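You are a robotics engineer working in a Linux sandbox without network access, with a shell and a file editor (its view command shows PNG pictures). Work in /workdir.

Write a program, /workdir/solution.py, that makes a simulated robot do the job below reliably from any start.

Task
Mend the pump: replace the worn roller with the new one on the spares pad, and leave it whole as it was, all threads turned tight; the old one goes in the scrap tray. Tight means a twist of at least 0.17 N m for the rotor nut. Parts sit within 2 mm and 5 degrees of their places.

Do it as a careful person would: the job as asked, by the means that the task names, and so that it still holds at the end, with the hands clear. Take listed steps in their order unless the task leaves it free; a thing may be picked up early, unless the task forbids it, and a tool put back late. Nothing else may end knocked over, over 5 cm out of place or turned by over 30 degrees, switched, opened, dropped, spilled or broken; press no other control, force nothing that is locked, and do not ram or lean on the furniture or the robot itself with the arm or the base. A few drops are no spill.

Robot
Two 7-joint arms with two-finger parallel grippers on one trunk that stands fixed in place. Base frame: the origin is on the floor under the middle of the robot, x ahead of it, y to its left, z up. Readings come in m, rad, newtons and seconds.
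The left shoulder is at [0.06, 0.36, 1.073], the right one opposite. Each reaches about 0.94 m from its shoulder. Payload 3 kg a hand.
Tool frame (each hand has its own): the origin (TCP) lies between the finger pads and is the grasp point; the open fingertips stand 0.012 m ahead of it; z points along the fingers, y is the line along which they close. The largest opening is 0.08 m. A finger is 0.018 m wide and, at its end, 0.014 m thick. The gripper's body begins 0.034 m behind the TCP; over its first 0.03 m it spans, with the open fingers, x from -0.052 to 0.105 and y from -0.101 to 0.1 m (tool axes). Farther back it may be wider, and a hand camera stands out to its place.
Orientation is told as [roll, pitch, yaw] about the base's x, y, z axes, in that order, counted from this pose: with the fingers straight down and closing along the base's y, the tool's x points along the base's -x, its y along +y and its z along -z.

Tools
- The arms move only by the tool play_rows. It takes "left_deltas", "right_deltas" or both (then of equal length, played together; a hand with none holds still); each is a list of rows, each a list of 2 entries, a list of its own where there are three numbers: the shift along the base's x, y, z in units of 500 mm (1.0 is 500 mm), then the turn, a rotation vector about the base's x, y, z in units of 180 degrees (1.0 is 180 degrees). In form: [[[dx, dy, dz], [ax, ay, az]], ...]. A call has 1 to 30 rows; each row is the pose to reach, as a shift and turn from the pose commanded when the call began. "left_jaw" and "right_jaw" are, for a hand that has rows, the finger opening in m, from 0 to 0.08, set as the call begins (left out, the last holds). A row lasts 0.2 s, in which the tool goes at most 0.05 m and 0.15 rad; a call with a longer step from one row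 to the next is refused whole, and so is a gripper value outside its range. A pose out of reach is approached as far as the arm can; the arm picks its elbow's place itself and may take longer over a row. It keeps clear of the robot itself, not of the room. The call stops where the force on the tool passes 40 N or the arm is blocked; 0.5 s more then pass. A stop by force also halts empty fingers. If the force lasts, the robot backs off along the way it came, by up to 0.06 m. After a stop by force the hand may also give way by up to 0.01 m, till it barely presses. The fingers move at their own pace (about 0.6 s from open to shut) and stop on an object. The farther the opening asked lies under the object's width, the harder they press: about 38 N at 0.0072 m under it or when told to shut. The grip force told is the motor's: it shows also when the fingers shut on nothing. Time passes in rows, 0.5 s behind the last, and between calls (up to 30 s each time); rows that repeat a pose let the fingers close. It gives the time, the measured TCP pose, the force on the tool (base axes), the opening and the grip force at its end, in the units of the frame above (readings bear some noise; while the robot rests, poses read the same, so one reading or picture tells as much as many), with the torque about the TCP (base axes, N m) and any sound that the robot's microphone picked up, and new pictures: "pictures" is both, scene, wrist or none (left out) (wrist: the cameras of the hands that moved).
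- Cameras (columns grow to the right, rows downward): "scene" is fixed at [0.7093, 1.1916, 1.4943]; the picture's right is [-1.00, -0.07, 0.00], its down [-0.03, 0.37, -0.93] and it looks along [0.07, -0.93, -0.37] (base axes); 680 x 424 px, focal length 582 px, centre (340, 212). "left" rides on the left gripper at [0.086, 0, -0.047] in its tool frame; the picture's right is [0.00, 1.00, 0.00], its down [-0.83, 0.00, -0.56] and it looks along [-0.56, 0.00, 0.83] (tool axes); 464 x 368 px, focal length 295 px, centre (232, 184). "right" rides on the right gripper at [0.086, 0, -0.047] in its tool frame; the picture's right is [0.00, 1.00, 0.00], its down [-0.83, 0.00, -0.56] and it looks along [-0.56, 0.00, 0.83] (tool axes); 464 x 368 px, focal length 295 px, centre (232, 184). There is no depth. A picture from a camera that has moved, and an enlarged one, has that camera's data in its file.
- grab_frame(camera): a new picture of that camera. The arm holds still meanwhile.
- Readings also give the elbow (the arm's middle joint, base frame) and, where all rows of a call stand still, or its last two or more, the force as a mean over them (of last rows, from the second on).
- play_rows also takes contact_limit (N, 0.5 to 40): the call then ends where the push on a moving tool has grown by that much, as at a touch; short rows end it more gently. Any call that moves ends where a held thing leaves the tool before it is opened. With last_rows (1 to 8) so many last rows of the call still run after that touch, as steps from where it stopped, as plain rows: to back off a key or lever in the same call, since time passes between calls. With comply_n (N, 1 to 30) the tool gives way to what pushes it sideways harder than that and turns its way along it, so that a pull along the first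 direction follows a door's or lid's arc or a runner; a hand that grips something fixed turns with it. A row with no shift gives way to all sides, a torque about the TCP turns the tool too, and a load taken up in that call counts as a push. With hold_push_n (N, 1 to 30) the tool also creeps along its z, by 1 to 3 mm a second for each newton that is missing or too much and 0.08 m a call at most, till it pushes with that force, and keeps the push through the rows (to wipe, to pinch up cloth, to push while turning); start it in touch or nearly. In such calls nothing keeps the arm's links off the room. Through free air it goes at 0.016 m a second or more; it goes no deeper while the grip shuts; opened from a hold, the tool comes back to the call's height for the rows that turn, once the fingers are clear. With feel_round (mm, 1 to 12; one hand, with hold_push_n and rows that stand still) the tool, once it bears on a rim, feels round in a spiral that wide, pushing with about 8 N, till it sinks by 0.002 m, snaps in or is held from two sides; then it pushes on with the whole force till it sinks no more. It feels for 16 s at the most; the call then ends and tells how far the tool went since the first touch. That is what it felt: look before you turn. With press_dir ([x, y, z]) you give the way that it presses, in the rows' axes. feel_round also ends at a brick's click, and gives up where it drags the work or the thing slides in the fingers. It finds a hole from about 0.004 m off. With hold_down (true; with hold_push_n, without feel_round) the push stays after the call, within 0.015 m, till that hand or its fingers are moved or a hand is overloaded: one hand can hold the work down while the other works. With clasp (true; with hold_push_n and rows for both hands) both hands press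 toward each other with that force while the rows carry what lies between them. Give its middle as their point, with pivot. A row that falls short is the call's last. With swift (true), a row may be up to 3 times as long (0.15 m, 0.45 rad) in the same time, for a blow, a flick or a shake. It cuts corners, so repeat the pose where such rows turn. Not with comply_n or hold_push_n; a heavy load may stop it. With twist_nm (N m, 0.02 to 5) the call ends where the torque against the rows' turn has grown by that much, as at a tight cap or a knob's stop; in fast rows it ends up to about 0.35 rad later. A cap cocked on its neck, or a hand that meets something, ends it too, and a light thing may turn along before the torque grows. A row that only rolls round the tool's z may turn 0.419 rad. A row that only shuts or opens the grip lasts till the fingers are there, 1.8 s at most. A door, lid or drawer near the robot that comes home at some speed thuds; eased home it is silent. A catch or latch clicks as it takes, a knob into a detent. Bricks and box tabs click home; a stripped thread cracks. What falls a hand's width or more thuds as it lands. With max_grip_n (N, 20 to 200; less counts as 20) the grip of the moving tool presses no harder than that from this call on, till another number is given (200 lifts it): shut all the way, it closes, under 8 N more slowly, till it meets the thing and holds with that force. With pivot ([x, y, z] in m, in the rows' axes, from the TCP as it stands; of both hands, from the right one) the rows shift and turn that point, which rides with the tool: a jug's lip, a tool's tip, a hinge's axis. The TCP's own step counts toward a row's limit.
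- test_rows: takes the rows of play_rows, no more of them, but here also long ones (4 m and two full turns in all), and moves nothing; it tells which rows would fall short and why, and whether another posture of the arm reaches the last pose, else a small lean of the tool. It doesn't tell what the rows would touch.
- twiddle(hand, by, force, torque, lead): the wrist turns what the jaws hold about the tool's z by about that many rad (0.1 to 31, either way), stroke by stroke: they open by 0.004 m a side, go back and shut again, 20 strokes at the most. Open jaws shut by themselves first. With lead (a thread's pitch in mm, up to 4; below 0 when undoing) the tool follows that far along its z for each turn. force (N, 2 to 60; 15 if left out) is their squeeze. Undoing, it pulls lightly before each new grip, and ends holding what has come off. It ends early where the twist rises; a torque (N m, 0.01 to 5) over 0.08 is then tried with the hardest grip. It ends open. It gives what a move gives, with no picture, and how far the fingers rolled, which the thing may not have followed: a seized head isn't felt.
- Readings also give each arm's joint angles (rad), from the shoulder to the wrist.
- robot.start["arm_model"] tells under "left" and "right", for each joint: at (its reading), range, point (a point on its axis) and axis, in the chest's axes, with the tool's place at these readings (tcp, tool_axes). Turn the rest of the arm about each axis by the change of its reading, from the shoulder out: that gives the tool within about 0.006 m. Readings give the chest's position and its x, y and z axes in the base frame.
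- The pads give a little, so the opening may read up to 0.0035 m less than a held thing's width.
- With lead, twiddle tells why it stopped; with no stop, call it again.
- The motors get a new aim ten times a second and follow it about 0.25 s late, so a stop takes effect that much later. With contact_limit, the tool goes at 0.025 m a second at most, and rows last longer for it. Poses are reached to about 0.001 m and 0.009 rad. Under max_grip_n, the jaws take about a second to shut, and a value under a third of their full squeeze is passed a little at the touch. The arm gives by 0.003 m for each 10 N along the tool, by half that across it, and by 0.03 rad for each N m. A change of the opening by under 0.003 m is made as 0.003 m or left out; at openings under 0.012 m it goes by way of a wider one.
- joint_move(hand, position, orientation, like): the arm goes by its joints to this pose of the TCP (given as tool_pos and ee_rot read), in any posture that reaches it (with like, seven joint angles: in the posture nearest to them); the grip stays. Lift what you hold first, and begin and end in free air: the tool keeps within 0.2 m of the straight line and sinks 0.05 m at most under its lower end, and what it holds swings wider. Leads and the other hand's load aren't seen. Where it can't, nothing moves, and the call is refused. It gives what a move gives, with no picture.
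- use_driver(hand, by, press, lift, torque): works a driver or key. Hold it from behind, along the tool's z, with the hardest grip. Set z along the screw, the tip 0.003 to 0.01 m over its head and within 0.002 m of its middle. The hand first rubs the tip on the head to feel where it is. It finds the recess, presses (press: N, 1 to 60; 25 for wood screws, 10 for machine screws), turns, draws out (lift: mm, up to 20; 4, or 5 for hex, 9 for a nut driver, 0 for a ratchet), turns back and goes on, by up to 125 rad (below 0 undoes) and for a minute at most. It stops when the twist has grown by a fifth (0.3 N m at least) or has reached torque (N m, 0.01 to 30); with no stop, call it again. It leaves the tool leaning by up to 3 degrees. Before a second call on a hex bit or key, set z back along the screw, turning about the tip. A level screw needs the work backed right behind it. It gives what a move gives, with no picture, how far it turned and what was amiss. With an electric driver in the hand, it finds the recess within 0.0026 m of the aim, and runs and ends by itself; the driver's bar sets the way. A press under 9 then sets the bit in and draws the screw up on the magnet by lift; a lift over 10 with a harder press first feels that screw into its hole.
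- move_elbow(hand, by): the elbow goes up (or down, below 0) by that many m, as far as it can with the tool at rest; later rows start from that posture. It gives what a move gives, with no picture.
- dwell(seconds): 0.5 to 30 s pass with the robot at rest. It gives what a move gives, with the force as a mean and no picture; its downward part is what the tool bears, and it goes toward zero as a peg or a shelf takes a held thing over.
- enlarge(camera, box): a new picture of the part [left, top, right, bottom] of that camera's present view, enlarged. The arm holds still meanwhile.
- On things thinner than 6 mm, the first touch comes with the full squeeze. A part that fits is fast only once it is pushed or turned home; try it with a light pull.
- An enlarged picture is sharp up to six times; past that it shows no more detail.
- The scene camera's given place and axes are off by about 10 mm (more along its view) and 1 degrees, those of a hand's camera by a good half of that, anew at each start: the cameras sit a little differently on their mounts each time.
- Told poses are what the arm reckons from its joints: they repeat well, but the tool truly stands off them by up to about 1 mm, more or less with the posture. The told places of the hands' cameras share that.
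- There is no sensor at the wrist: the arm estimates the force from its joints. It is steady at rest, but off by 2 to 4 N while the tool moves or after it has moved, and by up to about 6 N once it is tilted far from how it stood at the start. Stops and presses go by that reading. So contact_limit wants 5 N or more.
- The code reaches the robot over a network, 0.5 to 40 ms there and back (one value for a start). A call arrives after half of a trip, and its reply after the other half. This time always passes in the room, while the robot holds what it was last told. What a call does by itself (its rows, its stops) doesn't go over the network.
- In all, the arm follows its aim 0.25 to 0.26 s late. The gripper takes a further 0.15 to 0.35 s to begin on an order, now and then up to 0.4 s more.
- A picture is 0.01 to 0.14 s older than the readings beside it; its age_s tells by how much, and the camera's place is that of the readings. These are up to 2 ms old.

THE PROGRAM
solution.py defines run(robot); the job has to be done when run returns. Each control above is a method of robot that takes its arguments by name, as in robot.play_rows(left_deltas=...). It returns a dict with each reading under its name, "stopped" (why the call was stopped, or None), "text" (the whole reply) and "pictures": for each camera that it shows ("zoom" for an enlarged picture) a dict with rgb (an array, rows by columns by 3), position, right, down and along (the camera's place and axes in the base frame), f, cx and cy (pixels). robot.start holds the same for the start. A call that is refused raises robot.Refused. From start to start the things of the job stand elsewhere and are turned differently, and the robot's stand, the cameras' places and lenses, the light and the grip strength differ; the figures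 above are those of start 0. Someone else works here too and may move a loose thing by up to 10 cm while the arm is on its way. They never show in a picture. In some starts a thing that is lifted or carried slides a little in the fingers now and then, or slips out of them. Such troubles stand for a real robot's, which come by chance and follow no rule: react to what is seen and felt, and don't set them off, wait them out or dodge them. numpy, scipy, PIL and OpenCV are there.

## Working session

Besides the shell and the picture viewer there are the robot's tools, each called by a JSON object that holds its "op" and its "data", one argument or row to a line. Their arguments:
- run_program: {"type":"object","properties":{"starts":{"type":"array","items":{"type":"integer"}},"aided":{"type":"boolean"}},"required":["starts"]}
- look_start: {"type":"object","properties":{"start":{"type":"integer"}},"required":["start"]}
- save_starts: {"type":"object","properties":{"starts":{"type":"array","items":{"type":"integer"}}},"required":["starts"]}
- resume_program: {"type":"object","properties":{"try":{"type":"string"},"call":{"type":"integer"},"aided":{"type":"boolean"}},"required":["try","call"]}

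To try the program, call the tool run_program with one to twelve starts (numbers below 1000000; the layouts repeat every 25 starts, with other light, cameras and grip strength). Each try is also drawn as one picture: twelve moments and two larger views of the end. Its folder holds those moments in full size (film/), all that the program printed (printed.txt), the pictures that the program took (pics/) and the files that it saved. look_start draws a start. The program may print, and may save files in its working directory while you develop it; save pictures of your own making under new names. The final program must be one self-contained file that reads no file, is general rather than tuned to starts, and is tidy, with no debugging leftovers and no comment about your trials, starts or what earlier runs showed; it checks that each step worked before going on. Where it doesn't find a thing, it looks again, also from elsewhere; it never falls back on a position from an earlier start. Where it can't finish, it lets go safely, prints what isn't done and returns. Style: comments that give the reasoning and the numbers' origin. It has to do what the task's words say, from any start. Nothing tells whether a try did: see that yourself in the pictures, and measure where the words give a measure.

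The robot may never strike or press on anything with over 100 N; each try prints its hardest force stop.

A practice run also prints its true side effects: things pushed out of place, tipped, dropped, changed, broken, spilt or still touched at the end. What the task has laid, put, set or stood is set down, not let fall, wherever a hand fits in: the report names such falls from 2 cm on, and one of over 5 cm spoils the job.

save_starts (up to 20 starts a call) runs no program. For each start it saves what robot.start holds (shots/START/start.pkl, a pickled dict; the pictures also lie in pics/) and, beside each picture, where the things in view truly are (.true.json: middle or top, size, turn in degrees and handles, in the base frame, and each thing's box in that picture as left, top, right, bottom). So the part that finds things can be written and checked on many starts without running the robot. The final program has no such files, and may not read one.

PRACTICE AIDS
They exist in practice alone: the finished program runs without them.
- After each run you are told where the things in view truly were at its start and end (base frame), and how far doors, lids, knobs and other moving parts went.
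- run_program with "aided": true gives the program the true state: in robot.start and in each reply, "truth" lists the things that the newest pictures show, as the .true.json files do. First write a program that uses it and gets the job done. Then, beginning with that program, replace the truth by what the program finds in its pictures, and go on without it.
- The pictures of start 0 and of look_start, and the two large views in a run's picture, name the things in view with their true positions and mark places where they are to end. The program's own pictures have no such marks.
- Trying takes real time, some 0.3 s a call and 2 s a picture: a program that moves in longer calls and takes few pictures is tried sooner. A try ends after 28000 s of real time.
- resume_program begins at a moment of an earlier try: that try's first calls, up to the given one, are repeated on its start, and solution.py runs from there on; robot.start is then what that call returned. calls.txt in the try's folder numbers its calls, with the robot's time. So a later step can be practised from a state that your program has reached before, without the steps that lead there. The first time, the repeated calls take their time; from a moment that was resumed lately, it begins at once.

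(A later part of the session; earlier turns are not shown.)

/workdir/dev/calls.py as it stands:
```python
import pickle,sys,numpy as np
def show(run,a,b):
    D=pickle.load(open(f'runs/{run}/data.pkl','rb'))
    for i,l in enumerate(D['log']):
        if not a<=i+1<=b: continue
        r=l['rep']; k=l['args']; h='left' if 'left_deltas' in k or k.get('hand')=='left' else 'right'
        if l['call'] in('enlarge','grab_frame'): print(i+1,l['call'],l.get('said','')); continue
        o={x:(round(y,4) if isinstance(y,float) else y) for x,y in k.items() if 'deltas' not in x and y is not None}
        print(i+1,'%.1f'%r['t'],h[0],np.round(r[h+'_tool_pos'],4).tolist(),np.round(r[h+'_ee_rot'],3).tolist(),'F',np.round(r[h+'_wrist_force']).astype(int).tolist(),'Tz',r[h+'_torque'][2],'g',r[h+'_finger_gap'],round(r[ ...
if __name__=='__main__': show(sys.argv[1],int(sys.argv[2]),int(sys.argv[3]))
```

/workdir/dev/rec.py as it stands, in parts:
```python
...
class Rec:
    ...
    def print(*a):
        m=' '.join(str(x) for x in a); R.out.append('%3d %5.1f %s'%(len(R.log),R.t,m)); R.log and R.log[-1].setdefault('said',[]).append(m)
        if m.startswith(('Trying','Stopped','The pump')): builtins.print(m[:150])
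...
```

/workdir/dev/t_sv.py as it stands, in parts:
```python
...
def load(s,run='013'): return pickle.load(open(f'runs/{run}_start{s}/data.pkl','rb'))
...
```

View /workdir/dev/m.png

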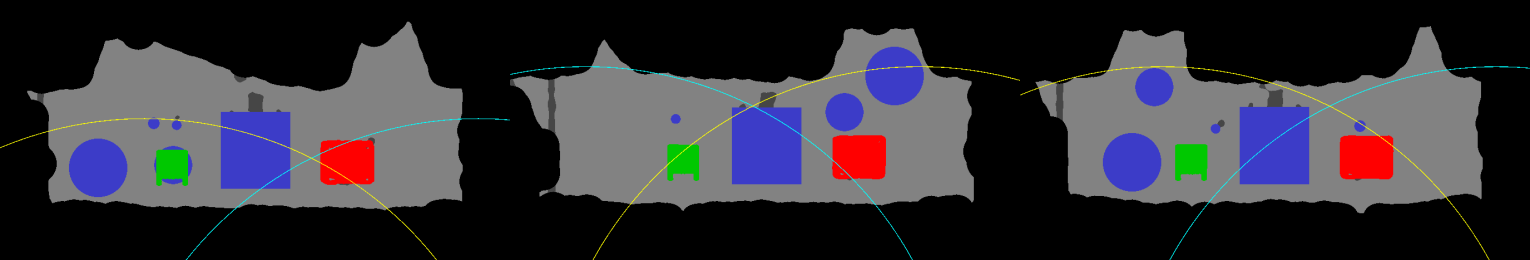

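{"op": "run_program", "data": {
  "starts": [125,127,129,133,135,136,141,144,147,149,138,139],
  "aided": true
}}

```text
start 125: the program ran to its end; ended at 606 s after 362 calls; force stops 0; side effects: none; picture: runs/016_start125/film.png
truly, at the start (base frame, m): roller middle [0.817, 0.144, 0.947], turned -90.0 degrees; roller middle [0.817, 0.096, 0.947], turned -90.0 degrees; roller middle [0.851, 0.29, 0.884], turned 70.0 degrees; rotor plate middle [0.796, 0.12, 0.969], turned -90.0 degrees; rotor nut middle [0.803, 0.12, 0.984], turned -90.0 degrees; pump guard middle [0.803, 0.12, 0.972], turned -90.0 degrees; worn roller middle [0.775, 0.12, 0.947], turned -90.0 degrees; scrap top [0.768, -0.08, 0.874], turned -90.0 degrees; scrap tray middle [0.768, -0.08, 0.882], turned -90.0 degrees; spares pad middle [0.758, 0.3, 0.871], turned -90.0 degrees; peristaltic pump middle [0.795, 0.12, 0.93], turned -90.0 degrees
truly, at the end (base frame, m): roller middle [0.817, 0.144, 0.947], turned -90.0 degrees; roller middle [0.775, 0.12, 0.947], turned 84.0 degrees; rotor plate middle [0.796, 0.12, 0.969], turned -90.0 degrees; rotor nut middle [0.803, 0.12, 0.984], turned 168.0 degrees; pump guard middle [0.777, 0.491, 0.922], turned -90.0 degrees; worn roller middle [0.774, -0.084, 0.888], turned -73.0 degrees; scrap top [0.768, -0.08, 0.874], turned -90.0 degrees
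truly, parts that move: left lab cupboard door turns from 0 (shut) to 108 (open) degrees: 0 at the start, 0 to 0 on the way, 0 at the end; right lab cupboard door turns from 0 (shut) to 108 (open) degrees: 0 at the start, 0 to 0 on the way, 0 at the end
Trying again: the new roller stopped 19 mm short of its seat.
Trying again: the rotor plate is no longer where it was.
Stopped: the rotor plate is not to be found. Not done: refit the guard.

start 127: the program ran to its end; ended at 667 s after 416 calls; force stops 0; side effects: none; picture: runs/016_start127/film.png
truly, at the start (base frame, m): roller middle [0.817, 0.144, 0.947], turned -90.0 degrees; roller middle [0.817, 0.096, 0.947], turned -90.0 degrees; roller middle [0.744, 0.235, 0.884], turned -115.0 degrees; rotor plate middle [0.796, 0.12, 0.969], turned -90.0 degrees; rotor nut middle [0.803, 0.12, 0.984], turned -90.0 degrees; pump guard middle [0.803, 0.12, 0.972], turned -90.0 degrees; worn roller middle [0.775, 0.12, 0.947], turned -90.0 degrees; scrap top [0.768, -0.08, 0.874], turned -90.0 degrees; scrap tray middle [0.768, -0.08, 0.882], turned -90.0 degrees; spares pad middle [0.758, 0.3, 0.871], turned -90.0 degrees; peristaltic pump middle [0.795, 0.12, 0.93], turned -90.0 degrees
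truly, at the end (base frame, m): roller middle [0.817, 0.144, 0.947], turned -90.0 degrees; roller middle [0.817, 0.096, 0.947], turned -90.0 degrees; roller middle [0.775, 0.12, 0.947], turned -41.0 degrees; rotor plate middle [0.796, 0.12, 0.969], turned -90.0 degrees; rotor nut middle [0.803, 0.12, 0.984], turned 90.0 degrees; pump guard middle [0.803, 0.12, 0.972], turned -90.0 degrees; worn roller middle [0.774, -0.083, 0.888], turned -93.0 degrees; scrap top [0.768, -0.08, 0.874], turned -90.0 degrees
truly, parts that move: right lab cupboard door turns from 0 (shut) to 108 (open) degrees: 0 at the start, 0 to 0 on the way, 0 at the end; left lab cupboard door turns from 0 (shut) to 108 (open) degrees: 0 at the start, 0 to 0 on the way, 0 at the end
Trying again: the rotor plate stopped 14 mm short of its seat.
Trying again: the rotor plate is no longer where it was.
Trying again: the rotor plate stopped 27 mm short of its seat.
Trying again: the rotor nut is no longer where it was.
Trying again: the rotor nut slipped out of the fingers.
The pump is mended.

start 129: the program ran to its end; ended at 560 s after 293 calls; force stops 0; side effects: none; picture: runs/016_start129/film.png
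truly, at the start (base frame, m): roller middle [0.767, -0.006, 0.947], turned -90.0 degrees; roller middle [0.767, -0.054, 0.947], turned -90.0 degrees; roller middle [0.747, -0.146, 0.884], turned 105.0 degrees; rotor plate middle [0.746, -0.03, 0.969], turned -90.0 degrees; rotor nut middle [0.753, -0.03, 0.984], turned -90.0 degrees; pump guard middle [0.753, -0.03, 0.972], turned -90.0 degrees; worn roller middle [0.725, -0.03, 0.947], turned -90.0 degrees; scrap top [0.718, -0.23, 0.874], turned -90.0 degrees; spares pad middle [0.708, 0.15, 0.871], turned -90.0 degrees; scrap tray middle [0.718, -0.23, 0.882], turned -90.0 degrees; peristaltic pump middle [0.745, -0.03, 0.93], turned -90.0 degrees
truly, at the end (base frame, m): roller middle [0.767, -0.006, 0.947], turned -90.0 degrees; roller middle [0.767, -0.054, 0.947], turned -91.0 degrees; roller middle [0.725, -0.03, 0.947], turned 15.0 degrees; rotor plate middle [0.746, -0.03, 0.969], turned -90.0 degrees; rotor nut middle [0.753, -0.03, 0.984], turned 117.0 degrees; pump guard middle [0.839, -0.39, 0.922], turned -90.0 degrees; worn roller middle [0.721, -0.229, 0.888], turned -90.0 degrees; scrap top [0.719, -0.23, 0.874], turned -90.0 degrees
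truly, parts that move: right lab cupboard door turns from 0 (shut) to 108 (open) degrees: 0 at the start, 0 to 0 on the way, 0 at the end
Stopped: the rotor nut does not come tight. Not done: refit and tighten the rotor nut; refit the guard.

start 133: the program ran to its end; ended at 329 s after 231 calls; force stops 0; side effects: none; picture: runs/016_start133/film.png
truly, at the start (base frame, m): roller middle [0.717, -0.056, 0.947], turned -90.0 degrees; roller middle [0.717, -0.104, 0.947], turned -90.0 degrees; roller middle [0.584, -0.061, 0.884], turned -66.0 degrees; rotor plate middle [0.696, -0.08, 0.969], turned -90.0 degrees; rotor nut middle [0.703, -0.08, 0.984], turned -90.0 degrees; pump guard middle [0.703, -0.08, 0.972], turned -90.0 degrees; worn roller middle [0.675, -0.08, 0.947], turned -90.0 degrees; scrap top [0.668, -0.28, 0.874], turned -90.0 degrees; scrap tray middle [0.668, -0.28, 0.882], turned -90.0 degrees; spares pad middle [0.658, 0.1, 0.871], turned -90.0 degrees; peristaltic pump middle [0.695, -0.08, 0.93], turned -90.0 degrees
truly, at the end (base frame, m): roller middle [0.717, -0.056, 0.947], turned -90.0 degrees; roller middle [0.717, -0.104, 0.947], turned -90.0 degrees; rotor plate middle [0.659, 0.098, 0.881], turned -82.0 degrees; rotor nut middle [0.642, 0.188, 0.877], turned -91.0 degrees; pump guard middle [0.847, -0.358, 0.922], turned -90.0 degrees; worn roller middle [0.669, -0.28, 0.888], turned -91.0 degrees; scrap top [0.669, -0.28, 0.874], turned -90.0 degrees; scrap tray middle [0.669, -0.28, 0.882], turned -90.0 degrees
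truly, parts that move: left lab cupboard door turns from 0 (shut) to 108 (open) degrees: 0 at the start, 0 to 0 on the way, 0 at the end; right lab cupboard door turns from 0 (shut) to 108 (open) degrees: 0 at the start, 0 to 0 on the way, 0 at the end
Trying again: the fingers met something over the new roller.
Trying again: the fingers met something over the new roller.
Trying again: the fingers met something over the new roller.
Trying again: the fingers met something over the new roller.
Trying again: the fingers met something over the new roller.
Stopped: the fingers met something over the new roller. Not done: fit the new roller; refit the rotor plate; refit and tighten the rotor nut; refit th

start 135: the program ran to its end; ended at 305 s after 210 calls; force stops 0; side effects: none; picture: runs/016_start135/film.png
truly, at the start (base frame, m): roller middle [0.717, 0.044, 0.947], turned -90.0 degrees; roller middle [0.717, -0.004, 0.947], turned -90.0 degrees; roller middle [0.606, 0.219, 0.886], turned -72.0 degrees; rotor plate middle [0.696, 0.02, 0.969], turned -90.0 degrees; rotor nut middle [0.703, 0.02, 0.984], turned -90.0 degrees; pump guard middle [0.703, 0.02, 0.972], turned -90.0 degrees; worn roller middle [0.675, 0.02, 0.947], turned -90.0 degrees; scrap top [0.668, -0.18, 0.874], turned -90.0 degrees; spares pad middle [0.649, 0.196, 0.871], turned -97.0 degrees; scrap tray middle [0.668, -0.18, 0.882], turned -90.0 degrees
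truly, at the end (base frame, m): roller middle [0.717, 0.044, 0.947], turned -90.0 degrees; roller middle [0.717, -0.004, 0.947], turned -90.0 degrees; roller middle [0.606, 0.219, 0.886], turned -72.0 degrees; rotor plate middle [0.641, 0.315, 0.878], turned -98.0 degrees; rotor nut middle [0.744, 0.35, 0.877], turned 119.0 degrees; pump guard middle [0.767, 0.17, 0.922], turned -89.0 degrees; worn roller middle [0.669, -0.179, 0.888], turned -90.0 degrees; scrap top [0.669, -0.18, 0.874], turned -90.0 degrees
truly, parts that move: left lab cupboard door turns from 0 (shut) to 108 (open) degrees: 0 at the start, 0 to 0 on the way, 0 at the end; right lab cupboard door turns from 0 (shut) to 108 (open) degrees: 0 at the start, 0 to 0 on the way, 0 at the end
Trying again: the new roller is no longer where it was.
Trying again: the new roller is no longer where it was.
Trying again: the new roller is no longer where it was.
Trying again: the new roller is no longer where it was.
Trying again: the new roller is no longer where it was.
Stopped: the new roller is no longer where it was. Not done: fit the new roller; refit the rotor plate; refit and tighten the rotor nut; refit the gua

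start 136: the program ran to its end; ended at 437 s after 312 calls; force stops 0; side effects: none; picture: runs/016_start136/film.png
truly, at the start (base frame, m): roller middle [0.767, -0.006, 0.947], turned -90.0 degrees; roller middle [0.767, -0.054, 0.947], turned -90.0 degrees; roller middle [0.696, 0.078, 0.884], turned 15.0 degrees; rotor plate middle [0.746, -0.03, 0.969], turned -90.0 degrees; rotor nut middle [0.753, -0.03, 0.984], turned -90.0 degrees; pump guard middle [0.753, -0.03, 0.972], turned -90.0 degrees; worn roller middle [0.725, -0.03, 0.947], turned -90.0 degrees; scrap top [0.718, -0.23, 0.874], turned -90.0 degrees; scrap tray middle [0.718, -0.23, 0.882], turned -90.0 degrees; peristaltic pump middle [0.745, -0.03, 0.93], turned -90.0 degrees
truly, at the end (base frame, m): 
truly, parts that move: right lab cupboard door turns from 0 (shut) to 108 (open) degrees: 0 at the start, 0 to 0 on the way, 0 at the end
Trying again: the rotor nut slipped out of the fingers.
Trying again: the fingers met something over the rotor nut.
Trying again: the rotor plate stands 5.6 mm off its seat.
Trying again: the rotor plate is no longer where it was.
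Trying again: the rotor plate is no longer where it was.
Trying again: the rotor plate is no longer where it was.
Trying again: the rotor plate stopped 24 mm short of its seat.
Stopped: the rotor plate stopped 24 mm short of its seat. Not done: refit the rotor plate; refit and tighten the rotor nut; refit the guard.

start 141: the program ran to its end; ended at 597 s after 318 calls; force stops 0; side effects: none; picture: runs/016_start141/film.png
truly, at the start (base frame, m): roller middle [0.717, 0.044, 0.947], turned -90.0 degrees; roller middle [0.717, -0.004, 0.947], turned -90.0 degrees; roller middle [0.825, 0.15, 0.884], turned 96.0 degrees; rotor plate middle [0.696, 0.02, 0.969], turned -90.0 degrees; rotor nut middle [0.703, 0.02, 0.984], turned -90.0 degrees; pump guard middle [0.703, 0.02, 0.972], turned -90.0 degrees; worn roller middle [0.675, 0.02, 0.947], turned -90.0 degrees; scrap top [0.668, -0.18, 0.874], turned -90.0 degrees; spares pad middle [0.658, 0.2, 0.871], turned -90.0 degrees; scrap tray middle [0.668, -0.18, 0.882], turned -90.0 degrees; peristaltic pump middle [0.695, 0.02, 0.93], turned -90.0 degrees
truly, at the end (base frame, m): roller middle [0.717, 0.044, 0.947], turned -90.0 degrees; roller middle [0.716, -0.004, 0.947], turned -90.0 degrees; roller middle [0.675, 0.02, 0.947], turned 111.0 degrees; rotor plate middle [0.696, 0.02, 0.969], turned -90.0 degrees; rotor nut middle [0.703, 0.02, 0.984], turned 158.0 degrees; pump guard middle [0.647, 0.311, 0.922], turned -90.0 degrees; worn roller middle [0.671, -0.178, 0.888], turned -91.0 degrees; scrap top [0.668, -0.18, 0.874], turned -90.0 degrees
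truly, parts that move: left lab cupboard door turns from 0 (shut) to 108 (open) degrees: 0 at the start, 0 to 0 on the way, 0 at the end; right lab cupboard door turns from 0 (shut) to 108 (open) degrees: 0 at the start, 0 to 0 on the way, 0 at the end
Trying again: the rotor plate slipped out of the fingers.
Stopped: the rotor nut does not come tight. Not done: refit and tighten the rotor nut; refit the guard.

start 144: the program ran to its end; ended at 545 s after 280 calls; force stops 0; side effects: none; picture: runs/016_start144/film.png
truly, at the start (base frame, m): roller middle [0.767, 0.044, 0.947], turned -90.0 degrees; roller middle [0.767, -0.004, 0.947], turned -90.0 degrees; roller middle [0.651, 0.125, 0.884], turned 158.0 degrees; rotor plate middle [0.746, 0.02, 0.969], turned -90.0 degrees; rotor nut middle [0.753, 0.02, 0.984], turned -90.0 degrees; pump guard middle [0.753, 0.02, 0.972], turned -90.0 degrees; worn roller middle [0.725, 0.02, 0.947], turned -90.0 degrees; scrap top [0.718, -0.18, 0.874], turned -90.0 degrees; spares pad middle [0.708, 0.2, 0.871], turned -90.0 degrees; peristaltic pump middle [0.745, 0.02, 0.93], turned -90.0 degrees
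truly, at the end (base frame, m): roller middle [0.767, 0.044, 0.947], turned -90.0 degrees; roller middle [0.767, -0.004, 0.947], turned -90.0 degrees; roller middle [0.725, 0.02, 0.947], turned -171.0 degrees; rotor plate middle [0.746, 0.02, 0.969], turned -90.0 degrees; rotor nut middle [0.753, 0.02, 0.984], turned 150.0 degrees; pump guard middle [0.893, 0.16, 0.922], turned -90.0 degrees; worn roller middle [0.719, -0.179, 0.888], turned -91.0 degrees; scrap top [0.719, -0.18, 0.874], turned -90.0 degrees
truly, parts that move: left lab cupboard door turns from 0 (shut) to 108 (open) degrees: 0 at the start, 0 to 0 on the way, 0 at the end; right lab cupboard door turns from 0 (shut) to 108 (open) degrees: 0 at the start, 0 to 0 on the way, 0 at the end
Stopped: the rotor nut does not come tight. Not done: refit and tighten the rotor nut; refit the guard.

start 147: the program ran to its end; ended at 639 s after 342 calls; force stops 0; side effects: none; picture: runs/016_start147/film.png
truly, at the start (base frame, m): roller middle [0.817, 0.144, 0.947], turned -90.0 degrees; roller middle [0.817, 0.096, 0.947], turned -90.0 degrees; roller middle [0.83, 0.359, 0.884], turned 130.0 degrees; rotor plate middle [0.796, 0.12, 0.969], turned -90.0 degrees; rotor nut middle [0.803, 0.12, 0.984], turned -90.0 degrees; pump guard middle [0.803, 0.12, 0.972], turned -90.0 degrees; worn roller middle [0.775, 0.12, 0.947], turned -90.0 degrees; scrap top [0.768, -0.08, 0.874], turned -90.0 degrees; spares pad middle [0.758, 0.3, 0.871], turned -90.0 degrees
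truly, at the end (base frame, m): roller middle [0.817, 0.144, 0.947], turned -90.0 degrees; roller middle [0.817, 0.096, 0.947], turned -90.0 degrees; roller middle [0.775, 0.12, 0.947], turned 41.0 degrees; rotor plate middle [0.796, 0.12, 0.969], turned -90.0 degrees; rotor nut middle [0.803, 0.12, 0.984], turned 159.0 degrees; pump guard middle [0.752, 0.49, 0.922], turned -90.0 degrees; worn roller middle [0.774, -0.084, 0.888], turned -91.0 degrees; scrap top [0.768, -0.08, 0.874], turned -90.0 degrees
truly, parts that move: left lab cupboard door turns from 0 (shut) to 108 (open) degrees: 0 at the start, 0 to 0 on the way, 0 at the end; right lab cupboard door turns from 0 (shut) to 108 (open) degrees: 0 at the start, 0 to 0 on the way, 0 at the end
Trying again: the new roller stopped 7 mm short of its seat.
Trying again: the new roller stopped 32 mm short of its seat.
Stopped: the rotor nut does not come tight. Not done: refit and tighten the rotor nut; refit the guard.

start 149: the program ran to its end; ended at 254 s after 159 calls; force stops 0; side effects: none; picture: runs/016_start149/film.png
truly, at the start (base frame, m): roller middle [0.717, 0.044, 0.947], turned -90.0 degrees; roller middle [0.717, -0.004, 0.947], turned -90.0 degrees; roller middle [0.773, 0.141, 0.884], turned 175.0 degrees; rotor plate middle [0.696, 0.02, 0.969], turned -90.0 degrees; rotor nut middle [0.703, 0.02, 0.984], turned -90.0 degrees; pump guard middle [0.703, 0.02, 0.972], turned -90.0 degrees; worn roller middle [0.675, 0.02, 0.947], turned -90.0 degrees; scrap top [0.668, -0.18, 0.874], turned -90.0 degrees; spares pad middle [0.658, 0.2, 0.871], turned -90.0 degrees; scrap tray middle [0.668, -0.18, 0.882], turned -90.0 degrees
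truly, at the end (base frame, m): roller middle [0.717, 0.044, 0.947], turned -90.0 degrees; roller middle [0.717, -0.004, 0.947], turned -90.0 degrees; roller middle [0.773, 0.141, 0.884], turned 175.0 degrees; rotor plate middle [0.846, 0.261, 0.878], turned -125.0 degrees; rotor nut middle [0.755, 0.223, 0.877], turned -118.0 degrees; pump guard middle [0.641, 0.307, 0.922], turned -90.0 degrees; worn roller middle [0.675, 0.02, 0.947], turned -90.0 degrees; scrap top [0.668, -0.18, 0.874], turned -90.0 degrees; peristaltic pump middle [0.695, 0.02, 0.93], turned -90.0 degrees; spares pad middle [0.658, 0.2, 0.871], turned -90.0 degrees; scrap tray middle [0.668, -0.18, 0.882], turned -90.0 degrees; leaflet middle [1.002, 0.121, 1.003], turned -97.0 degrees
truly, parts that move: left lab cupboard door turns from 0 (shut) to 108 (open) degrees: 0 at the start, 0 to 0 on the way, 0 at the end
core = likeness(views, grid, part, self.bench + level) * allowed
            ~~~~~~~~^^^^^^^^^^^^^^^^^^^^^^^^^^^^^^^^^^^^^^^
  File "solution.py", line 251, in likeness
    level, face, *around = part.blob
    ^^^^^^^^^^^^^^^^^^^^
ValueError: not enough values to unpack (expected at least 2, got 0)

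start 138: the program ran to its end; ended at 400 s after 279 calls; force stops 3, the hardest at 57 N; side effects: none; picture: runs/016_start138/film.png
truly, at the start (base frame, m): roller middle [0.717, -0.056, 0.947], turned -90.0 degrees; roller middle [0.717, -0.104, 0.947], turned -90.0 degrees; roller middle [0.745, 0.088, 0.884], turned -171.0 degrees; rotor plate middle [0.696, -0.08, 0.969], turned -90.0 degrees; rotor nut middle [0.703, -0.08, 0.984], turned -90.0 degrees; pump guard middle [0.703, -0.08, 0.972], turned -90.0 degrees; worn roller middle [0.675, -0.08, 0.947], turned -90.0 degrees; scrap top [0.668, -0.28, 0.874], turned -90.0 degrees
truly, at the end (base frame, m): roller middle [0.717, -0.056, 0.947], turned -90.0 degrees; roller middle [0.717, -0.104, 0.947], turned -90.0 degrees; roller middle [0.675, -0.08, 0.947], turned 151.0 degrees; rotor plate middle [0.775, -0.343, 0.878], turned -67.0 degrees; rotor nut middle [0.659, 0.099, 0.88], turned -148.0 degrees; pump guard middle [0.77, -0.448, 0.922], turned -91.0 degrees; worn roller middle [0.671, -0.279, 0.888], turned -92.0 degrees; scrap top [0.669, -0.28, 0.874], turned -90.0 degrees; scrap tray middle [0.669, -0.28, 0.882], turned -90.0 degrees
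truly, parts that move: left lab cupboard door turns from 0 (shut) to 108 (open) degrees: 0 at the start, 0 to 0 on the way, 0 at the end; right lab cupboard door turns from 0 (shut) to 108 (open) degrees: 0 at the start, 0 to 0 on the way, 0 at the end
Trying again: the rotor plate stopped 27 mm short of its seat.
Trying again: the rotor plate is no longer where it was.
Trying again: stopped in row 1 (right hand): the force on the tool passed its limit at 46 N (the readings are from after the stop); the commanded pose
Trying again: stopped in row 1 (right hand): the force on the tool passed its limit at 57 N (the readings are from after the stop); the commanded pose
Trying again: stopped in row 3 (right hand): the force on the tool passed its limit at 40 N (the readings are from after the stop); the commanded pose
Stopped: stopped in row 3 (right hand): the force on the tool passed its limit at 40 N (the readings are from after the stop); the commanded pose is n

start 139: the program ran to its end; ended at 561 s after 349 calls; force stops 1, the hardest at 49 N; side effects: none; picture: runs/016_start139/film.png
truly, at the start (base frame, m): roller middle [0.717, 0.144, 0.947], turned -90.0 degrees; roller middle [0.717, 0.096, 0.947], turned -90.0 degrees; roller middle [0.761, 0.404, 0.884], turned -140.0 degrees; rotor plate middle [0.696, 0.12, 0.969], turned -90.0 degrees; rotor nut middle [0.703, 0.12, 0.984], turned -90.0 degrees; pump guard middle [0.703, 0.12, 0.972], turned -90.0 degrees; worn roller middle [0.675, 0.12, 0.947], turned -90.0 degrees; scrap top [0.668, -0.08, 0.874], turned -90.0 degrees; scrap tray middle [0.668, -0.08, 0.882], turned -90.0 degrees; spares pad middle [0.658, 0.3, 0.871], turned -90.0 degrees
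truly, at the end (base frame, m): roller middle [0.717, 0.144, 0.947], turned -90.0 degrees; roller middle [0.717, 0.096, 0.947], turned -90.0 degrees; roller middle [0.675, 0.12, 0.947], turned -77.0 degrees; rotor plate middle [0.696, 0.12, 0.969], turned -90.0 degrees; rotor nut middle [0.703, 0.12, 0.984], turned 138.0 degrees; pump guard middle [0.703, 0.12, 0.972], turned -91.0 degrees; worn roller middle [0.668, -0.085, 0.888], turned -90.0 degrees; scrap top [0.668, -0.08, 0.874], turned -90.0 degrees; spares pad middle [0.658, 0.3, 0.871], turned -90.0 degrees
truly, parts that move: left lab cupboard door turns from 0 (shut) to 108 (open) degrees: 0 at the start, 0 to 0 on the way, 0 at the end; right lab cupboard door turns from 0 (shut) to 108 (open) degrees: 0 at the start, 0 to 0 on the way, 0 at the end
Trying again: the guard slipped out of the fingers.
Trying again: stopped in row 1 (left hand): the force on the tool passed its limit at 49 N (the readings are from after the stop); the commanded pose 
The pump is mended.
```

```bash
cd /workdir; for s in 125 127; do echo == $s; cut -c1-110 runs/016_start$s/log.txt | sed 's/  */ /g' | awk 'NR>6'; done; grep -h " T " runs/016_*/log.txt | sort -k4 | cut -c1-200
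```

```text
== 125
 56 87.1 M rotor plate [0.8031 0.1205 0.962 ] 0.005 q0.38
 58 88.7 M rotor nut [0.8035 0.1203 0.978 ] 0.000 q0.87
112 181.0 pull 2.4 2.1
123 197.2 M rotor plate [0.803 0.1203 0.962 ] 0.008 q0.38
126 199.7 M rotor plate [0.8026 0.1197 0.962 ] -0.004 q0.38
145 223.5 M rotor [0.804 0.1197 0.934 ] -0.005 q0.81
148 225.8 M worn roller [0.7747 0.1201 0.934 ] 0.000 q0.65
163 245.9 M rotor [0.8038 0.1202 0.934 ] -0.013 q0.56
165 247.8 M new roller [0.8511 0.2915 0.871 ] 0.000 q0.79
168 250.3 M new roller [0.8503 0.2906 0.871 ] 0.000 q0.83
182 268.8 L new roller 18.7
182 268.8 Trying again: the new roller stopped 19 mm short of its seat.
190 283.8 M rotor [0.8035 0.1204 0.934 ] -0.003 q0.60
192 287.0 M new roller [0.8247 0.2388 0.871 ] -1.308 q0.92
195 289.5 M new roller [0.8237 0.2396 0.871 ] -1.308 q0.79
207 309.2 L new roller -0.5
214 321.6 G new roller 0.9619 None
218 324.6 M rotor [0.8028 0.1198 0.934 ] 0.000 q0.42
220 326.4 M rotor plate [0.765 0.2995 0.874 ] 0.110 q0.63
223 329.1 M rotor plate [0.7638 0.2987 0.874 ] 0.110 q0.35
223 329.1 Trying again: the rotor plate is no longer where it was.
226 332.8 M rotor [0.8024 0.1206 0.934 ] -0.010 q0.44
228 335.4 M rotor plate [0.7647 0.2998 0.874 ] 0.119 q0.58
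231 338.9 M rotor plate [0.7634 0.2987 0.874 ] 0.105 q0.49
246 359.4 L rotor plate 0.2
253 371.6 G rotor plate 0.9785 None
257 374.4 M rotor plate [0.803 0.1203 0.962 ] 0.003 q0.42
259 377.9 M rotor nut [0.8241 0.3596 0.871 ] 0.008 q0.74
262 380.1 M rotor nut [0.8245 0.358 0.871 ] 0.008 q0.61
276 398.5 L rotor nut 2.5
279 403.6 pull 0.0 -1.8
325 508.4 T 
326 532.6 T 
327 570.3 T the twist at the wrist rose to the torque asked for
332 578.0 G rotor nut 0.9927 None
336 581.0 M rotor plate [0.8018 0.1206 0.962 ] -0.012 q0.29
344 586.6 M rotor plate [0.7967 0.1281 0.9359] 0.058 q0.22
346 588.1 M rotor plate [0.8587 0.1119 0.8866] 0.075 q0.33
348 589.4 M rotor plate [0.7655 0.1211 0.9828] -0.004 q0.35
356 597.5 M rotor plate [0.8056 0.1063 0.9411] -0.013 q0.27
358 598.8 M rotor plate [0.7677 0.1239 0.9685] -0.160 q0.27
360 600.5 M rotor plate [0.9125 0.1014 0.8736] 0.359 q0.11
360 600.5 Stopped: the rotor plate is not to be found. Not done: refit the guard.
== 127
 59 87.0 M rotor plate [0.8031 0.1196 0.9621] -0.008 q0.55
 61 88.5 M rotor nut [0.8038 0.1194 0.9781] 0.000 q0.87
111 179.7 pull 3.4 -1.0
122 195.5 M rotor plate [0.8033 0.1196 0.9621] -0.006 q0.53
125 198.5 M rotor plate [0.8034 0.1196 0.9621] -0.005 q0.47
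144 223.6 M rotor [0.8037 0.1194 0.9341] -0.004 q0.83
147 226.1 M worn roller [0.7753 0.1194 0.9341] 0.000 q0.74
162 246.7 M rotor [0.8034 0.1195 0.9341] -0.004 q0.85
164 249.4 M new roller [0.7442 0.2348 0.8711] 0.000 q1.00
167 251.9 M new roller [0.7439 0.2351 0.8711] 0.000 q0.92
181 272.1 L new roller 0.4
188 284.5 G new roller 0.9617 None
192 287.6 M rotor [0.8033 0.1196 0.9341] -0.001 q0.83
194 291.3 M rotor plate [0.8493 0.2489 0.8711] -1.963 q0.65
197 293.6 M rotor plate [0.8486 0.2504 0.8711] -1.974 q0.49
209 310.2 L rotor plate 13.6
209 310.2 Trying again: the rotor plate stopped 14 mm short of its seat.
217 326.4 M rotor [0.8035 0.1196 0.9341] -0.005 q0.85
219 330.2 M rotor plate [0.843 0.2473 0.8711] -1.961 q0.60
222 332.9 M rotor plate [0.8429 0.2475 0.8711] -1.972 q0.35
222 332.9 Trying again: the rotor plate is no longer where it was.
225 338.3 M rotor [0.8035 0.1198 0.9341] -0.004 q0.83
227 342.4 M rotor plate [0.843 0.2476 0.8711] -1.962 q0.56
230 345.1 M rotor plate [0.8422 0.248 0.8711] -1.972 q0.49
244 361.8 L rotor plate 27.0
244 361.8 Trying again: the rotor plate stopped 27 mm short of its seat.
252 378.1 M rotor [0.8029 0.1197 0.9341] -0.006 q0.77
254 381.9 M rotor plate [0.843 0.2458 0.8711] -1.963 q0.71
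257 384.6 M rotor plate [0.8426 0.2472 0.8711] -1.968 q0.47
270 404.6 L rotor plate 5.4
277 416.5 G rotor plate 0.9784 None
281 419.2 M rotor plate [0.8028 0.1197 0.9621] 0.000 q0.62
283 421.3 M rotor nut [ 0.6986 -0.0702 0.8711] -1.558 q0.83
286 423.8 M rotor nut [ 0.7042 -0.0614 0.8711] -1.558 q0.17
286 423.8 Trying again: the rotor nut is no longer where it was.
289 426.9 M rotor plate [0.8028 0.1198 0.9621] 0.000 q0.62
291 429.0 M rotor nut [ 0.7235 -0.0808 0.8711] -1.558 q0.25
299 434.3 M rotor nut [ 0.6938 -0.0403 0.871 ] -1.558 q0.74
302 437.5 M rotor nut [ 0.6935 -0.0408 0.871 ] -1.558 q0.83
308 444.8 Trying again: the rotor nut slipped out of the fingers.
312 448.1 M rotor plate [0.8028 0.1191 0.9621] -0.000 q0.53
314 450.0 M rotor nut [ 0.6951 -0.027 0.8711] -1.558 q0.78
317 452.5 M rotor nut [ 0.6966 -0.0271 0.8711] -1.558 q0.78
332 471.4 L rotor nut 1.5
335 476.3 pull 0.0 -2.6
378 579.3 T 
379 613.7 T the twist at the wrist rose to the torque asked for
384 621.5 G rotor nut 0.9923 None
388 624.8 M rotor plate [0.8025 0.1197 0.9621] 0.002 q0.47
390 627.2 M guard [0.7954 0.4285 0.8711] 0.007 q0.95
393 629.3 M guard [0.7952 0.4283 0.8711] 0.007 q1.00
406 650.6 L guard 1.5
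413 662.1 G guard 1.0252 snap
414 662.8 The pump is mended.
274 442.5 T 
275 477.2 T 
276 507.9 T 
277 538.6 T 
288 469.7 T 
289 492.0 T 
290 524.5 T 
291 555.5 T 
311 479.1 T 
312 502.0 T 
313 525.9 T 
314 557.7 T 
315 590.6 T 
325 508.4 T 
326 532.6 T 
337 533.9 T 
338 557.3 T 
339 600.7 T 
340 633.9 T 
378 579.3 T 
312 507.8 T the twist at the wrist rose to the torque asked for
327 570.3 T the twist at the wrist rose to the torque asked for
379 613.7 T the twist at the wrist rose to the torque asked for
```

```bash
cd /workdir; cat > dev/tw.py <<'E'
import pickle,sys,numpy as np
for run in sys.argv[1:]:
    D=pickle.load(open(f'runs/{run}/data.pkl','rb')); L=D['log']; print(run)
    for i,l in enumerate(L):
        r=l['rep']; k=l['args']
        if l['call']=='twiddle':
            h=k['hand']; print('  ',i+1,r['t'],h[0],r[h+'_tool_pos'],r[h+'_ee_rot'][2],'j7',r[h+'_joint angles'][6],'Tz',r[h+'_torque'][2],'g',r[h+'_finger_gap'],[x for x in r['text'].split('\n') if not x.startswith(('left','right','chest','t:'))])
        if l['call']=='play_rows' and k.get('twist_nm'):
            h='left' if 'left_deltas' in k else 'right'; print('  ',i+1,'stroke',r[h+'_tool_pos'][2],'Tz',r[h+'_torque'][2],'f',r[h+'_finger_force'],'F',r[h+'_wrist_force'],(r['stopped'] or '')[20:60])
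E
python3 dev/tw.py 016_start129 016_start141 016_start144 016_start147 016_start125 | cut -c1-200
```

```text
016_start129
   249 stroke 0.9953 Tz 0.0 f 20.8 F [-3.9, -1.8, -2.0] 
   256 stroke 0.9941 Tz -0.09 f 20.7 F [-1.6, -3.3, -1.0] 
   263 stroke 0.9933 Tz 0.05 f 16.8 F [-1.6, -3.1, -0.5] 
   270 stroke 0.9931 Tz -0.06 f 20.9 F [-2.9, -2.2, -1.5] 
   277 stroke 0.992 Tz -0.05 f 21.0 F [-0.5, -2.7, -1.5] 
   284 stroke 0.9909 Tz -0.04 f 20.9 F [-6.6, -4.8, -2.5] 
   288 469.7 r [0.7531, -0.0305, 0.9913] 1.52 j7 -0.998 Tz -0.1 g 0.0373 ['fingers rolled: 6.004', 'strokes: 4']
   289 492.0 r [0.7525, -0.03, 0.9919] -1.337 j7 1.728 Tz -0.07 g 0.038 ['fingers rolled: 6.004', 'strokes: 3']
   290 524.5 r [0.7529, -0.0319, 0.991] -1.054 j7 1.459 Tz -0.03 g 0.0374 ['fingers rolled: 6.004', 'strokes: 3']
   291 555.5 r [0.7529, -0.03, 0.9913] -0.77 j7 1.19 Tz -0.08 g 0.0391 ['fingers rolled: 6.004', 'strokes: 3']
016_start141
   276 stroke 0.9964 Tz 0.04 f 20.2 F [-4.6, -0.4, -0.9] 
   283 stroke 0.9949 Tz 0.02 f 20.2 F [-1.8, -0.9, 1.3] 
   290 stroke 0.9946 Tz 0.06 f 20.8 F [3.0, -4.3, 1.4] 
   297 stroke 0.993 Tz 0.1 f 17.3 F [-1.2, -0.7, -0.6] 
   302 stroke 0.9931 Tz 0.04 f 20.6 F [-0.1, -2.5, -0.7] 
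   308 stroke 0.9925 Tz 0.0 f 20.4 F [-3.0, -2.1, -1.0] 
   312 502.0 l [0.7027, 0.0202, 0.9913] -1.052 j7 -0.471 Tz -0.01 g 0.0378 ['head pan, tilt: [-0.063, 0.646]', 'fingers rolled: 6.004', 'strokes: 4']
   313 525.9 l [0.7028, 0.0201, 0.9921] 2.372 j7 -3.178 Tz 0.02 g 0.0374 ['head pan, tilt: [-0.063, 0.646]', 'fingers rolled: 6.004', 'strokes: 3']
   314 557.7 l [0.703, 0.0198, 0.9927] 2.653 j7 -2.92 Tz 0.0 g 0.0381 ['head pan, tilt: [-0.063, 0.646]', 'fingers rolled: 6.004', 'strokes: 3']
   315 590.6 l [0.7027, 0.0199, 0.9931] 2.931 j7 -2.663 Tz -0.01 g 0.0381 ['head pan, tilt: [-0.063, 0.646]', 'fingers rolled: 6.004', 'strokes: 3']
016_start144
   263 stroke 0.9962 Tz 0.1 f 21.5 F [6.2, -1.5, -0.5] 
   270 stroke 0.9945 Tz 0.11 f 21.4 F [0.7, 1.3, -0.6] eft hand): the torque grew by the amount
   274 442.5 l [0.7532, 0.0202, 0.9897] -1.005 j7 -0.503 Tz 0.02 g 0.0377 ['fingers rolled: 6.004', 'strokes: 4']
   275 477.2 l [0.753, 0.0205, 0.9894] 2.415 j7 -3.243 Tz 0.05 g 0.0377 ['fingers rolled: 6.004', 'strokes: 5']
   276 507.9 l [0.7523, 0.0207, 0.9895] 2.691 j7 -2.978 Tz -0.07 g 0.0386 ['fingers rolled: 6.004', 'strokes: 3']
   277 538.6 l [0.7542, 0.0202, 0.9905] 2.972 j7 -2.714 Tz -0.02 g 0.0382 ['fingers rolled: 6.004', 'strokes: 3']
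016_start147
   304 stroke 0.9953 Tz 0.0 f 18.2 F [-0.6, -1.8, 1.7] 
   309 stroke 0.9946 Tz 0.0 f 18.1 F [-0.2, -1.5, 0.9] 
   314 stroke 0.9933 Tz 0.08 f 19.2 F [1.0, -0.7, 0.8] 
   321 stroke 0.9929 Tz -0.02 f 17.3 F [-1.0, -0.3, 0.3] 
   326 stroke 0.9921 Tz -0.09 f 16.8 F [1.2, -2.3, -0.3] 
   332 stroke 0.9917 Tz -0.02 f 17.8 F [0.3, -0.9, 0.8] 
   337 533.9 l [0.8026, 0.1206, 0.9915] -0.825 j7 -0.485 Tz -0.17 g 0.0373 ['fingers rolled: 6.004', 'strokes: 4']
   338 557.3 l [0.8038, 0.1198, 0.9931] 2.595 j7 -3.246 Tz 0.06 g 0.0389 ['fingers rolled: 6.004', 'strokes: 3']
   339 600.7 l [0.8029, 0.1201, 0.9936] -2.358 j7 -1.962 Tz 0.05 g 0.0373 ['fingers rolled: 6.004', 'strokes: 5']
   340 633.9 l [0.8026, 0.12, 0.9944] -2.077 j7 -1.688 Tz -0.02 g 0.038 ['fingers rolled: 6.004', 'strokes: 3']
016_start125
   287 stroke 0.9966 Tz 0.08 f 20.9 F [5.6, 2.1, 0.9] 
   293 stroke 0.9945 Tz 0.18 f 20.9 F [-1.4, 0.6, 1.4] 
   298 stroke 0.9953 Tz 0.17 f 20.6 F [3.7, 0.1, 2.2] 
   305 stroke 0.9941 Tz 0.16 f 21.0 F [4.4, 2.4, 3.8] 
   312 stroke 0.9925 Tz 0.17 f 20.5 F [-0.5, 2.7, 1.2] 
   319 stroke 0.9919 Tz 0.14 f 17.1 F [0.3, 1.2, -0.5] 
   325 508.4 l [0.8035, 0.1212, 0.9922] -0.826 j7 -0.49 Tz 0.11 g 0.038 ['fingers rolled: 6.004', 'strokes: 4']
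   326 532.6 l [0.8033, 0.121, 0.9935] 2.601 j7 -3.239 Tz 0.08 g 0.0383 ['fingers rolled: 6.004', 'strokes: 3']
   327 570.3 l [0.8037, 0.1208, 0.9935] -0.56 j7 -0.239 Tz 0.16 g 0.0385 ['fingers rolled: 3.142', 'strokes: 4', 'stopped: the twist at the wrist rose to the torque asked for']
```

```bash
cd /workdir; python3 dev/calls.py 016_start141 296 312 | cut -c1-150; cat > solution.py <<'E'
import numpy as np
H='left'
def run(robot):
    def tr():
        r=robot.grab_frame(camera=H)
        return [(t['name'][:7],t['centre'][2],t['yaw']) for t in r['truth'] if t['name'] in('rotor nut','peristaltic pump','rotor plate')]
    def play(rows,**k): return robot.play_rows(**{H+'_deltas':[[[0,0,z/0.5],[0,0,a/np.pi]] for z,a in rows]},**k)
    def show(tag,r,t=True): print(tag,r['t'],'z',r[H+'_tool_pos'][2],'yaw',r[H+'_ee_rot'][2],'T',r[H+'_torque'][2],'f',r[H+'_finger_force'],(r['stopped'] or '')[25:50],r.get('heard') or '',tr() if t else '')
    r=play([(0,0)]*2,left_jaw=0.037); show('open',r)
    r=play([(0,0.4*i) for i in range(1,7)]); show('back',r)
    r=play([(0,0)]*2,left_jaw=0.0); show('grip',r)
    for i in range(14):
        r=play([(-0.3/6283,-0.15),(-0.3/6283,-0.3)]); show(i,r)
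        if abs(r[H+'_torque'][2])>0.33: break
    for i in range(3): r=robot.dwell(seconds=1); show('dwell',r,False)
    print(r['text'])
E
```

```text
296 443.1 l [0.7029, 0.0198, 0.9938] [0.0, -0.005, 1.33] F [-2, -1, 0] Tz 0.05 g 0.0245 17 [0.021]  
297 446.4 l [0.7027, 0.02, 0.993] [-0.002, -0.003, 2.286] F [-1, -1, -1] Tz 0.1 g 0.0245 17 [0.25]  
298 447.6 l [0.7027, 0.02, 0.9931] [-0.002, -0.003, 2.288] F [-2, -1, 0] Tz 0.12 g 0.0374 0 [0.037]  
299 450.9 l [0.7027, 0.0206, 0.9926] [-0.003, -0.003, 1.337] F [-2, -3, 0] Tz 0.01 g 0.0374 0 []  
300 451.6 l [0.7029, 0.0203, 0.9936] [0.005, -0.002, 1.321] F [-4, -2, 1] Tz -0.02 g 0.0374 0 []  
301 452.8 l [0.7026, 0.0193, 0.9939] [0.005, -0.002, 1.321] F [-2, -2, 0] Tz 0.04 g 0.0241 21 [0.021]  
302 456.1 l [0.703, 0.0194, 0.9931] [-0.002, -0.003, 2.278] F [0, -2, -1] Tz 0.04 g 0.0241 21 [0.25]  
303 457.4 l [0.703, 0.0194, 0.9931] [-0.002, -0.003, 2.278] F [-1, -2, -1] Tz 0.06 g 0.0371 0 [0.037]  
304 460.9 l [0.7028, 0.0196, 0.9929] [0.002, 0.002, 1.335] F [0, -1, 0] Tz -0.04 g 0.0371 0 []  
305 461.6 l [0.7028, 0.0208, 0.9921] [0.002, 0.0, 1.321] F [-2, -2, -2] Tz 0.0 g 0.0371 0 []  
306 462.3 l [0.7028, 0.0198, 0.9922] [0.002, 0.0, 1.33] F [0, -3, 0] Tz -0.09 g 0.0371 0 []  
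307 463.9 l [0.703, 0.0202, 0.9926] [-0.002, 0.0, 1.332] F [-2, -2, -1] Tz -0.1 g 0.0238 21 [0.021]  
308 467.0 l [0.703, 0.0192, 0.9925] [-0.002, -0.004, -1.278] F [-3, -2, -1] Tz 0.0 g 0.0238 20 [0.25]  
309 468.3 l [0.7029, 0.0192, 0.9925] [-0.002, -0.004, -1.278] F [-2, -3, -1] Tz 0.06 g 0.0367 0 [0.037]  
310 469.1 l [0.7029, 0.0201, 0.9927] [-0.002, -0.003, -1.334] F [-2, -2, 0] Tz 0.05 g 0.0367 0 []  
311 469.8 l [0.7029, 0.0203, 0.9917] [-0.002, -0.004, -1.332] F [-1, -1, -1] Tz 0.07 g 0.0367 0 []  
312 502.0 l [0.7027, 0.0202, 0.9913] [0.0, -0.003, -1.052] F [-2, -2, 1] Tz -0.01 g 0.0378 0 ['left', 6.0, 20, 0.3, 1.0]  
```

{"op": "resume_program", "data": {
  "try": "016_start141",
  "call": 308,
  "aided": true
}}

```text
start 141: the program ran to its end; ended at 490 s after 37 calls; force stops 0; side effects: pp nut is still touched; picture: runs/017_start141/film.png
truly, at the start (base frame, m): roller middle [0.717, 0.044, 0.947], turned -90.0 degrees; roller middle [0.717, -0.004, 0.947], turned -90.0 degrees; roller middle [0.825, 0.15, 0.884], turned 96.0 degrees; rotor plate middle [0.696, 0.02, 0.969], turned -90.0 degrees; rotor nut middle [0.703, 0.02, 0.984], turned -90.0 degrees; pump guard middle [0.703, 0.02, 0.972], turned -90.0 degrees; worn roller middle [0.675, 0.02, 0.947], turned -90.0 degrees; scrap top [0.668, -0.18, 0.874], turned -90.0 degrees; spares pad middle [0.658, 0.2, 0.871], turned -90.0 degrees; scrap tray middle [0.668, -0.18, 0.882], turned -90.0 degrees; peristaltic pump middle [0.695, 0.02, 0.93], turned -90.0 degrees
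truly, at the end (base frame, m): roller middle [0.717, 0.044, 0.947], turned -90.0 degrees; roller middle [0.717, -0.004, 0.947], turned -90.0 degrees; roller middle [0.675, 0.02, 0.947], turned 111.0 degrees; rotor plate middle [0.696, 0.02, 0.969], turned -90.0 degrees; rotor nut middle [0.703, 0.02, 0.984], turned 156.0 degrees; pump guard middle [0.647, 0.311, 0.922], turned -90.0 degrees; worn roller middle [0.671, -0.178, 0.888], turned -91.0 degrees; scrap top [0.668, -0.18, 0.874], turned -90.0 degrees; peristaltic pump middle [0.695, 0.02, 0.93], turned -90.0 degrees; spares pad middle [0.658, 0.2, 0.871], turned -90.0 degrees; scrap tray middle [0.668, -0.18, 0.882], turned -90.0 degrees; leaflet middle [0.967, 0.02, 1.003], turned -92.0 degrees
truly, parts that move: left lab cupboard door turns from 0 (shut) to 108 (open) degrees: 0 at the start, 0 to 0 on the way, 0 at the end; right lab cupboard door turns from 0 (shut) to 108 (open) degrees: 0 at the start, 0 to 0 on the way, 0 at the end
('perista', 0.93, -90.0)]
2 474.4 z 0.9919 yaw 0.223 T 0.05 f 35.3   [('rotor p', 0.97, -90.0), ('rotor n', 0.985, -47.0), ('perista', 0.93, -90.0)]
3 475.4 z 0.9918 yaw -0.082 T 0.08 f 35.6   [('rotor p', 0.97, -90.0), ('rotor n', 0.985, -64.0), ('perista', 0.93, -90.0)]
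4 476.4 z 0.9917 yaw -0.382 T 0.1 f 34.9   [('rotor p', 0.97, -90.0), ('rotor n', 0.985, -82.0), ('perista', 0.93, -90.0)]
5 477.3 z 0.9916 yaw -0.677 T 0.06 f 35.2   [('rotor p', 0.97, -90.0), ('rotor n', 0.985, -99.0), ('perista', 0.93, -90.0)]
6 478.3 z 0.9916 yaw -0.981 T 0.03 f 34.9   [('rotor p', 0.97, -90.0), ('rotor n', 0.985, -116.0), ('perista', 0.93, -90.0)]
7 479.2 z 0.9915 yaw -1.281 T 0.05 f 35.3   [('rotor p', 0.97, -90.0), ('rotor n', 0.985, -133.0), ('perista', 0.93, -90.0)]
8 480.2 z 0.9915 yaw -1.58 T 0.04 f 35.1   [('rotor p', 0.97, -90.0), ('rotor n', 0.985, -150.0), ('perista', 0.93, -90.0)]
9 481.1 z 0.9915 yaw -1.881 T 0.03 f 35.1   [('rotor p', 0.969, -90.0), ('rotor n', 0.984, -168.0), ('perista', 0.93, -90.0)]
10 482.1 z 0.9914 yaw -2.182 T 0.16 f 35.3   [('rotor p', 0.969, -90.0), ('rotor n', 0.984, 175.0), ('perista', 0.93, -90.0)]
11 483.1 z 0.9916 yaw -2.476 T -0.07 f 35.0   [('rotor p', 0.969, -90.0), ('rotor n', 0.984, 169.0), ('perista', 0.93, -90.0)]
12 484.0 z 0.9918 yaw -2.77 T 0.17 f 34.9   [('rotor p', 0.969, -90.0), ('rotor n', 0.984, 159.0), ('perista', 0.93, -90.0)]
13 485.0 z 0.9921 yaw -3.074 T 0.18 f 35.0   [('rotor p', 0.969, -90.0), ('rotor n', 0.984, 156.0), ('perista', 0.93, -90.0)]
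dwell 486.6 z 0.9921 yaw -3.075 T 0.07 f 35.1   
dwell 488.1 z 0.9921 yaw -3.075 T 0.0 f 34.9   
dwell 489.6 z 0.9921 yaw -3.075 T 0.1 f 34.9   
t: 489.6
left_tool_pos: [0.7033, 0.02, 0.9921]
left_ee_rot: [0.002, 0.0, -3.075]
left_wrist_force: [3.3, -1.5, 1.2]
left_mean force: [4.0, -2.18, 0.85]
left_torque: [0.24, 0.16, 0.1]
left_finger_gap: 0.0241
left_finger_force: 34.9
left_joint angles: [0.016, 0.75, 0.679, 1.326, -0.473, 1.225, -2.356]
left_elbow: [0.3221, 0.3039, 1.2601]
right_tool_pos: [0.4502, -0.4497, 1.2238]
right_ee_rot: [-0.004, 0.003, -0.001]
right_wrist_force: [-0.8, 0.9, -0.5]
right_mean force: [-0.8, 0.93, -0.36]
right_torque: [-0.05, -0.24, 0.04]
right_finger_gap: 0.0798
right_finger_force: 0.2
right_joint angles: [0.192, -0.529, -0.318, 2.171, -0.162, 1.48, -0.066]
right_elbow: [-0.0251, -0.4029, 1.3849]
chest position: [0.0001, 0.0, 1.0731]
chest axes: [[1.0, 0.0, -0.0001], [0.0, 1.0, 0.0], [0.0001, 0.0, 1.0]]
head pan, tilt: [-0.063, 0.646]
```

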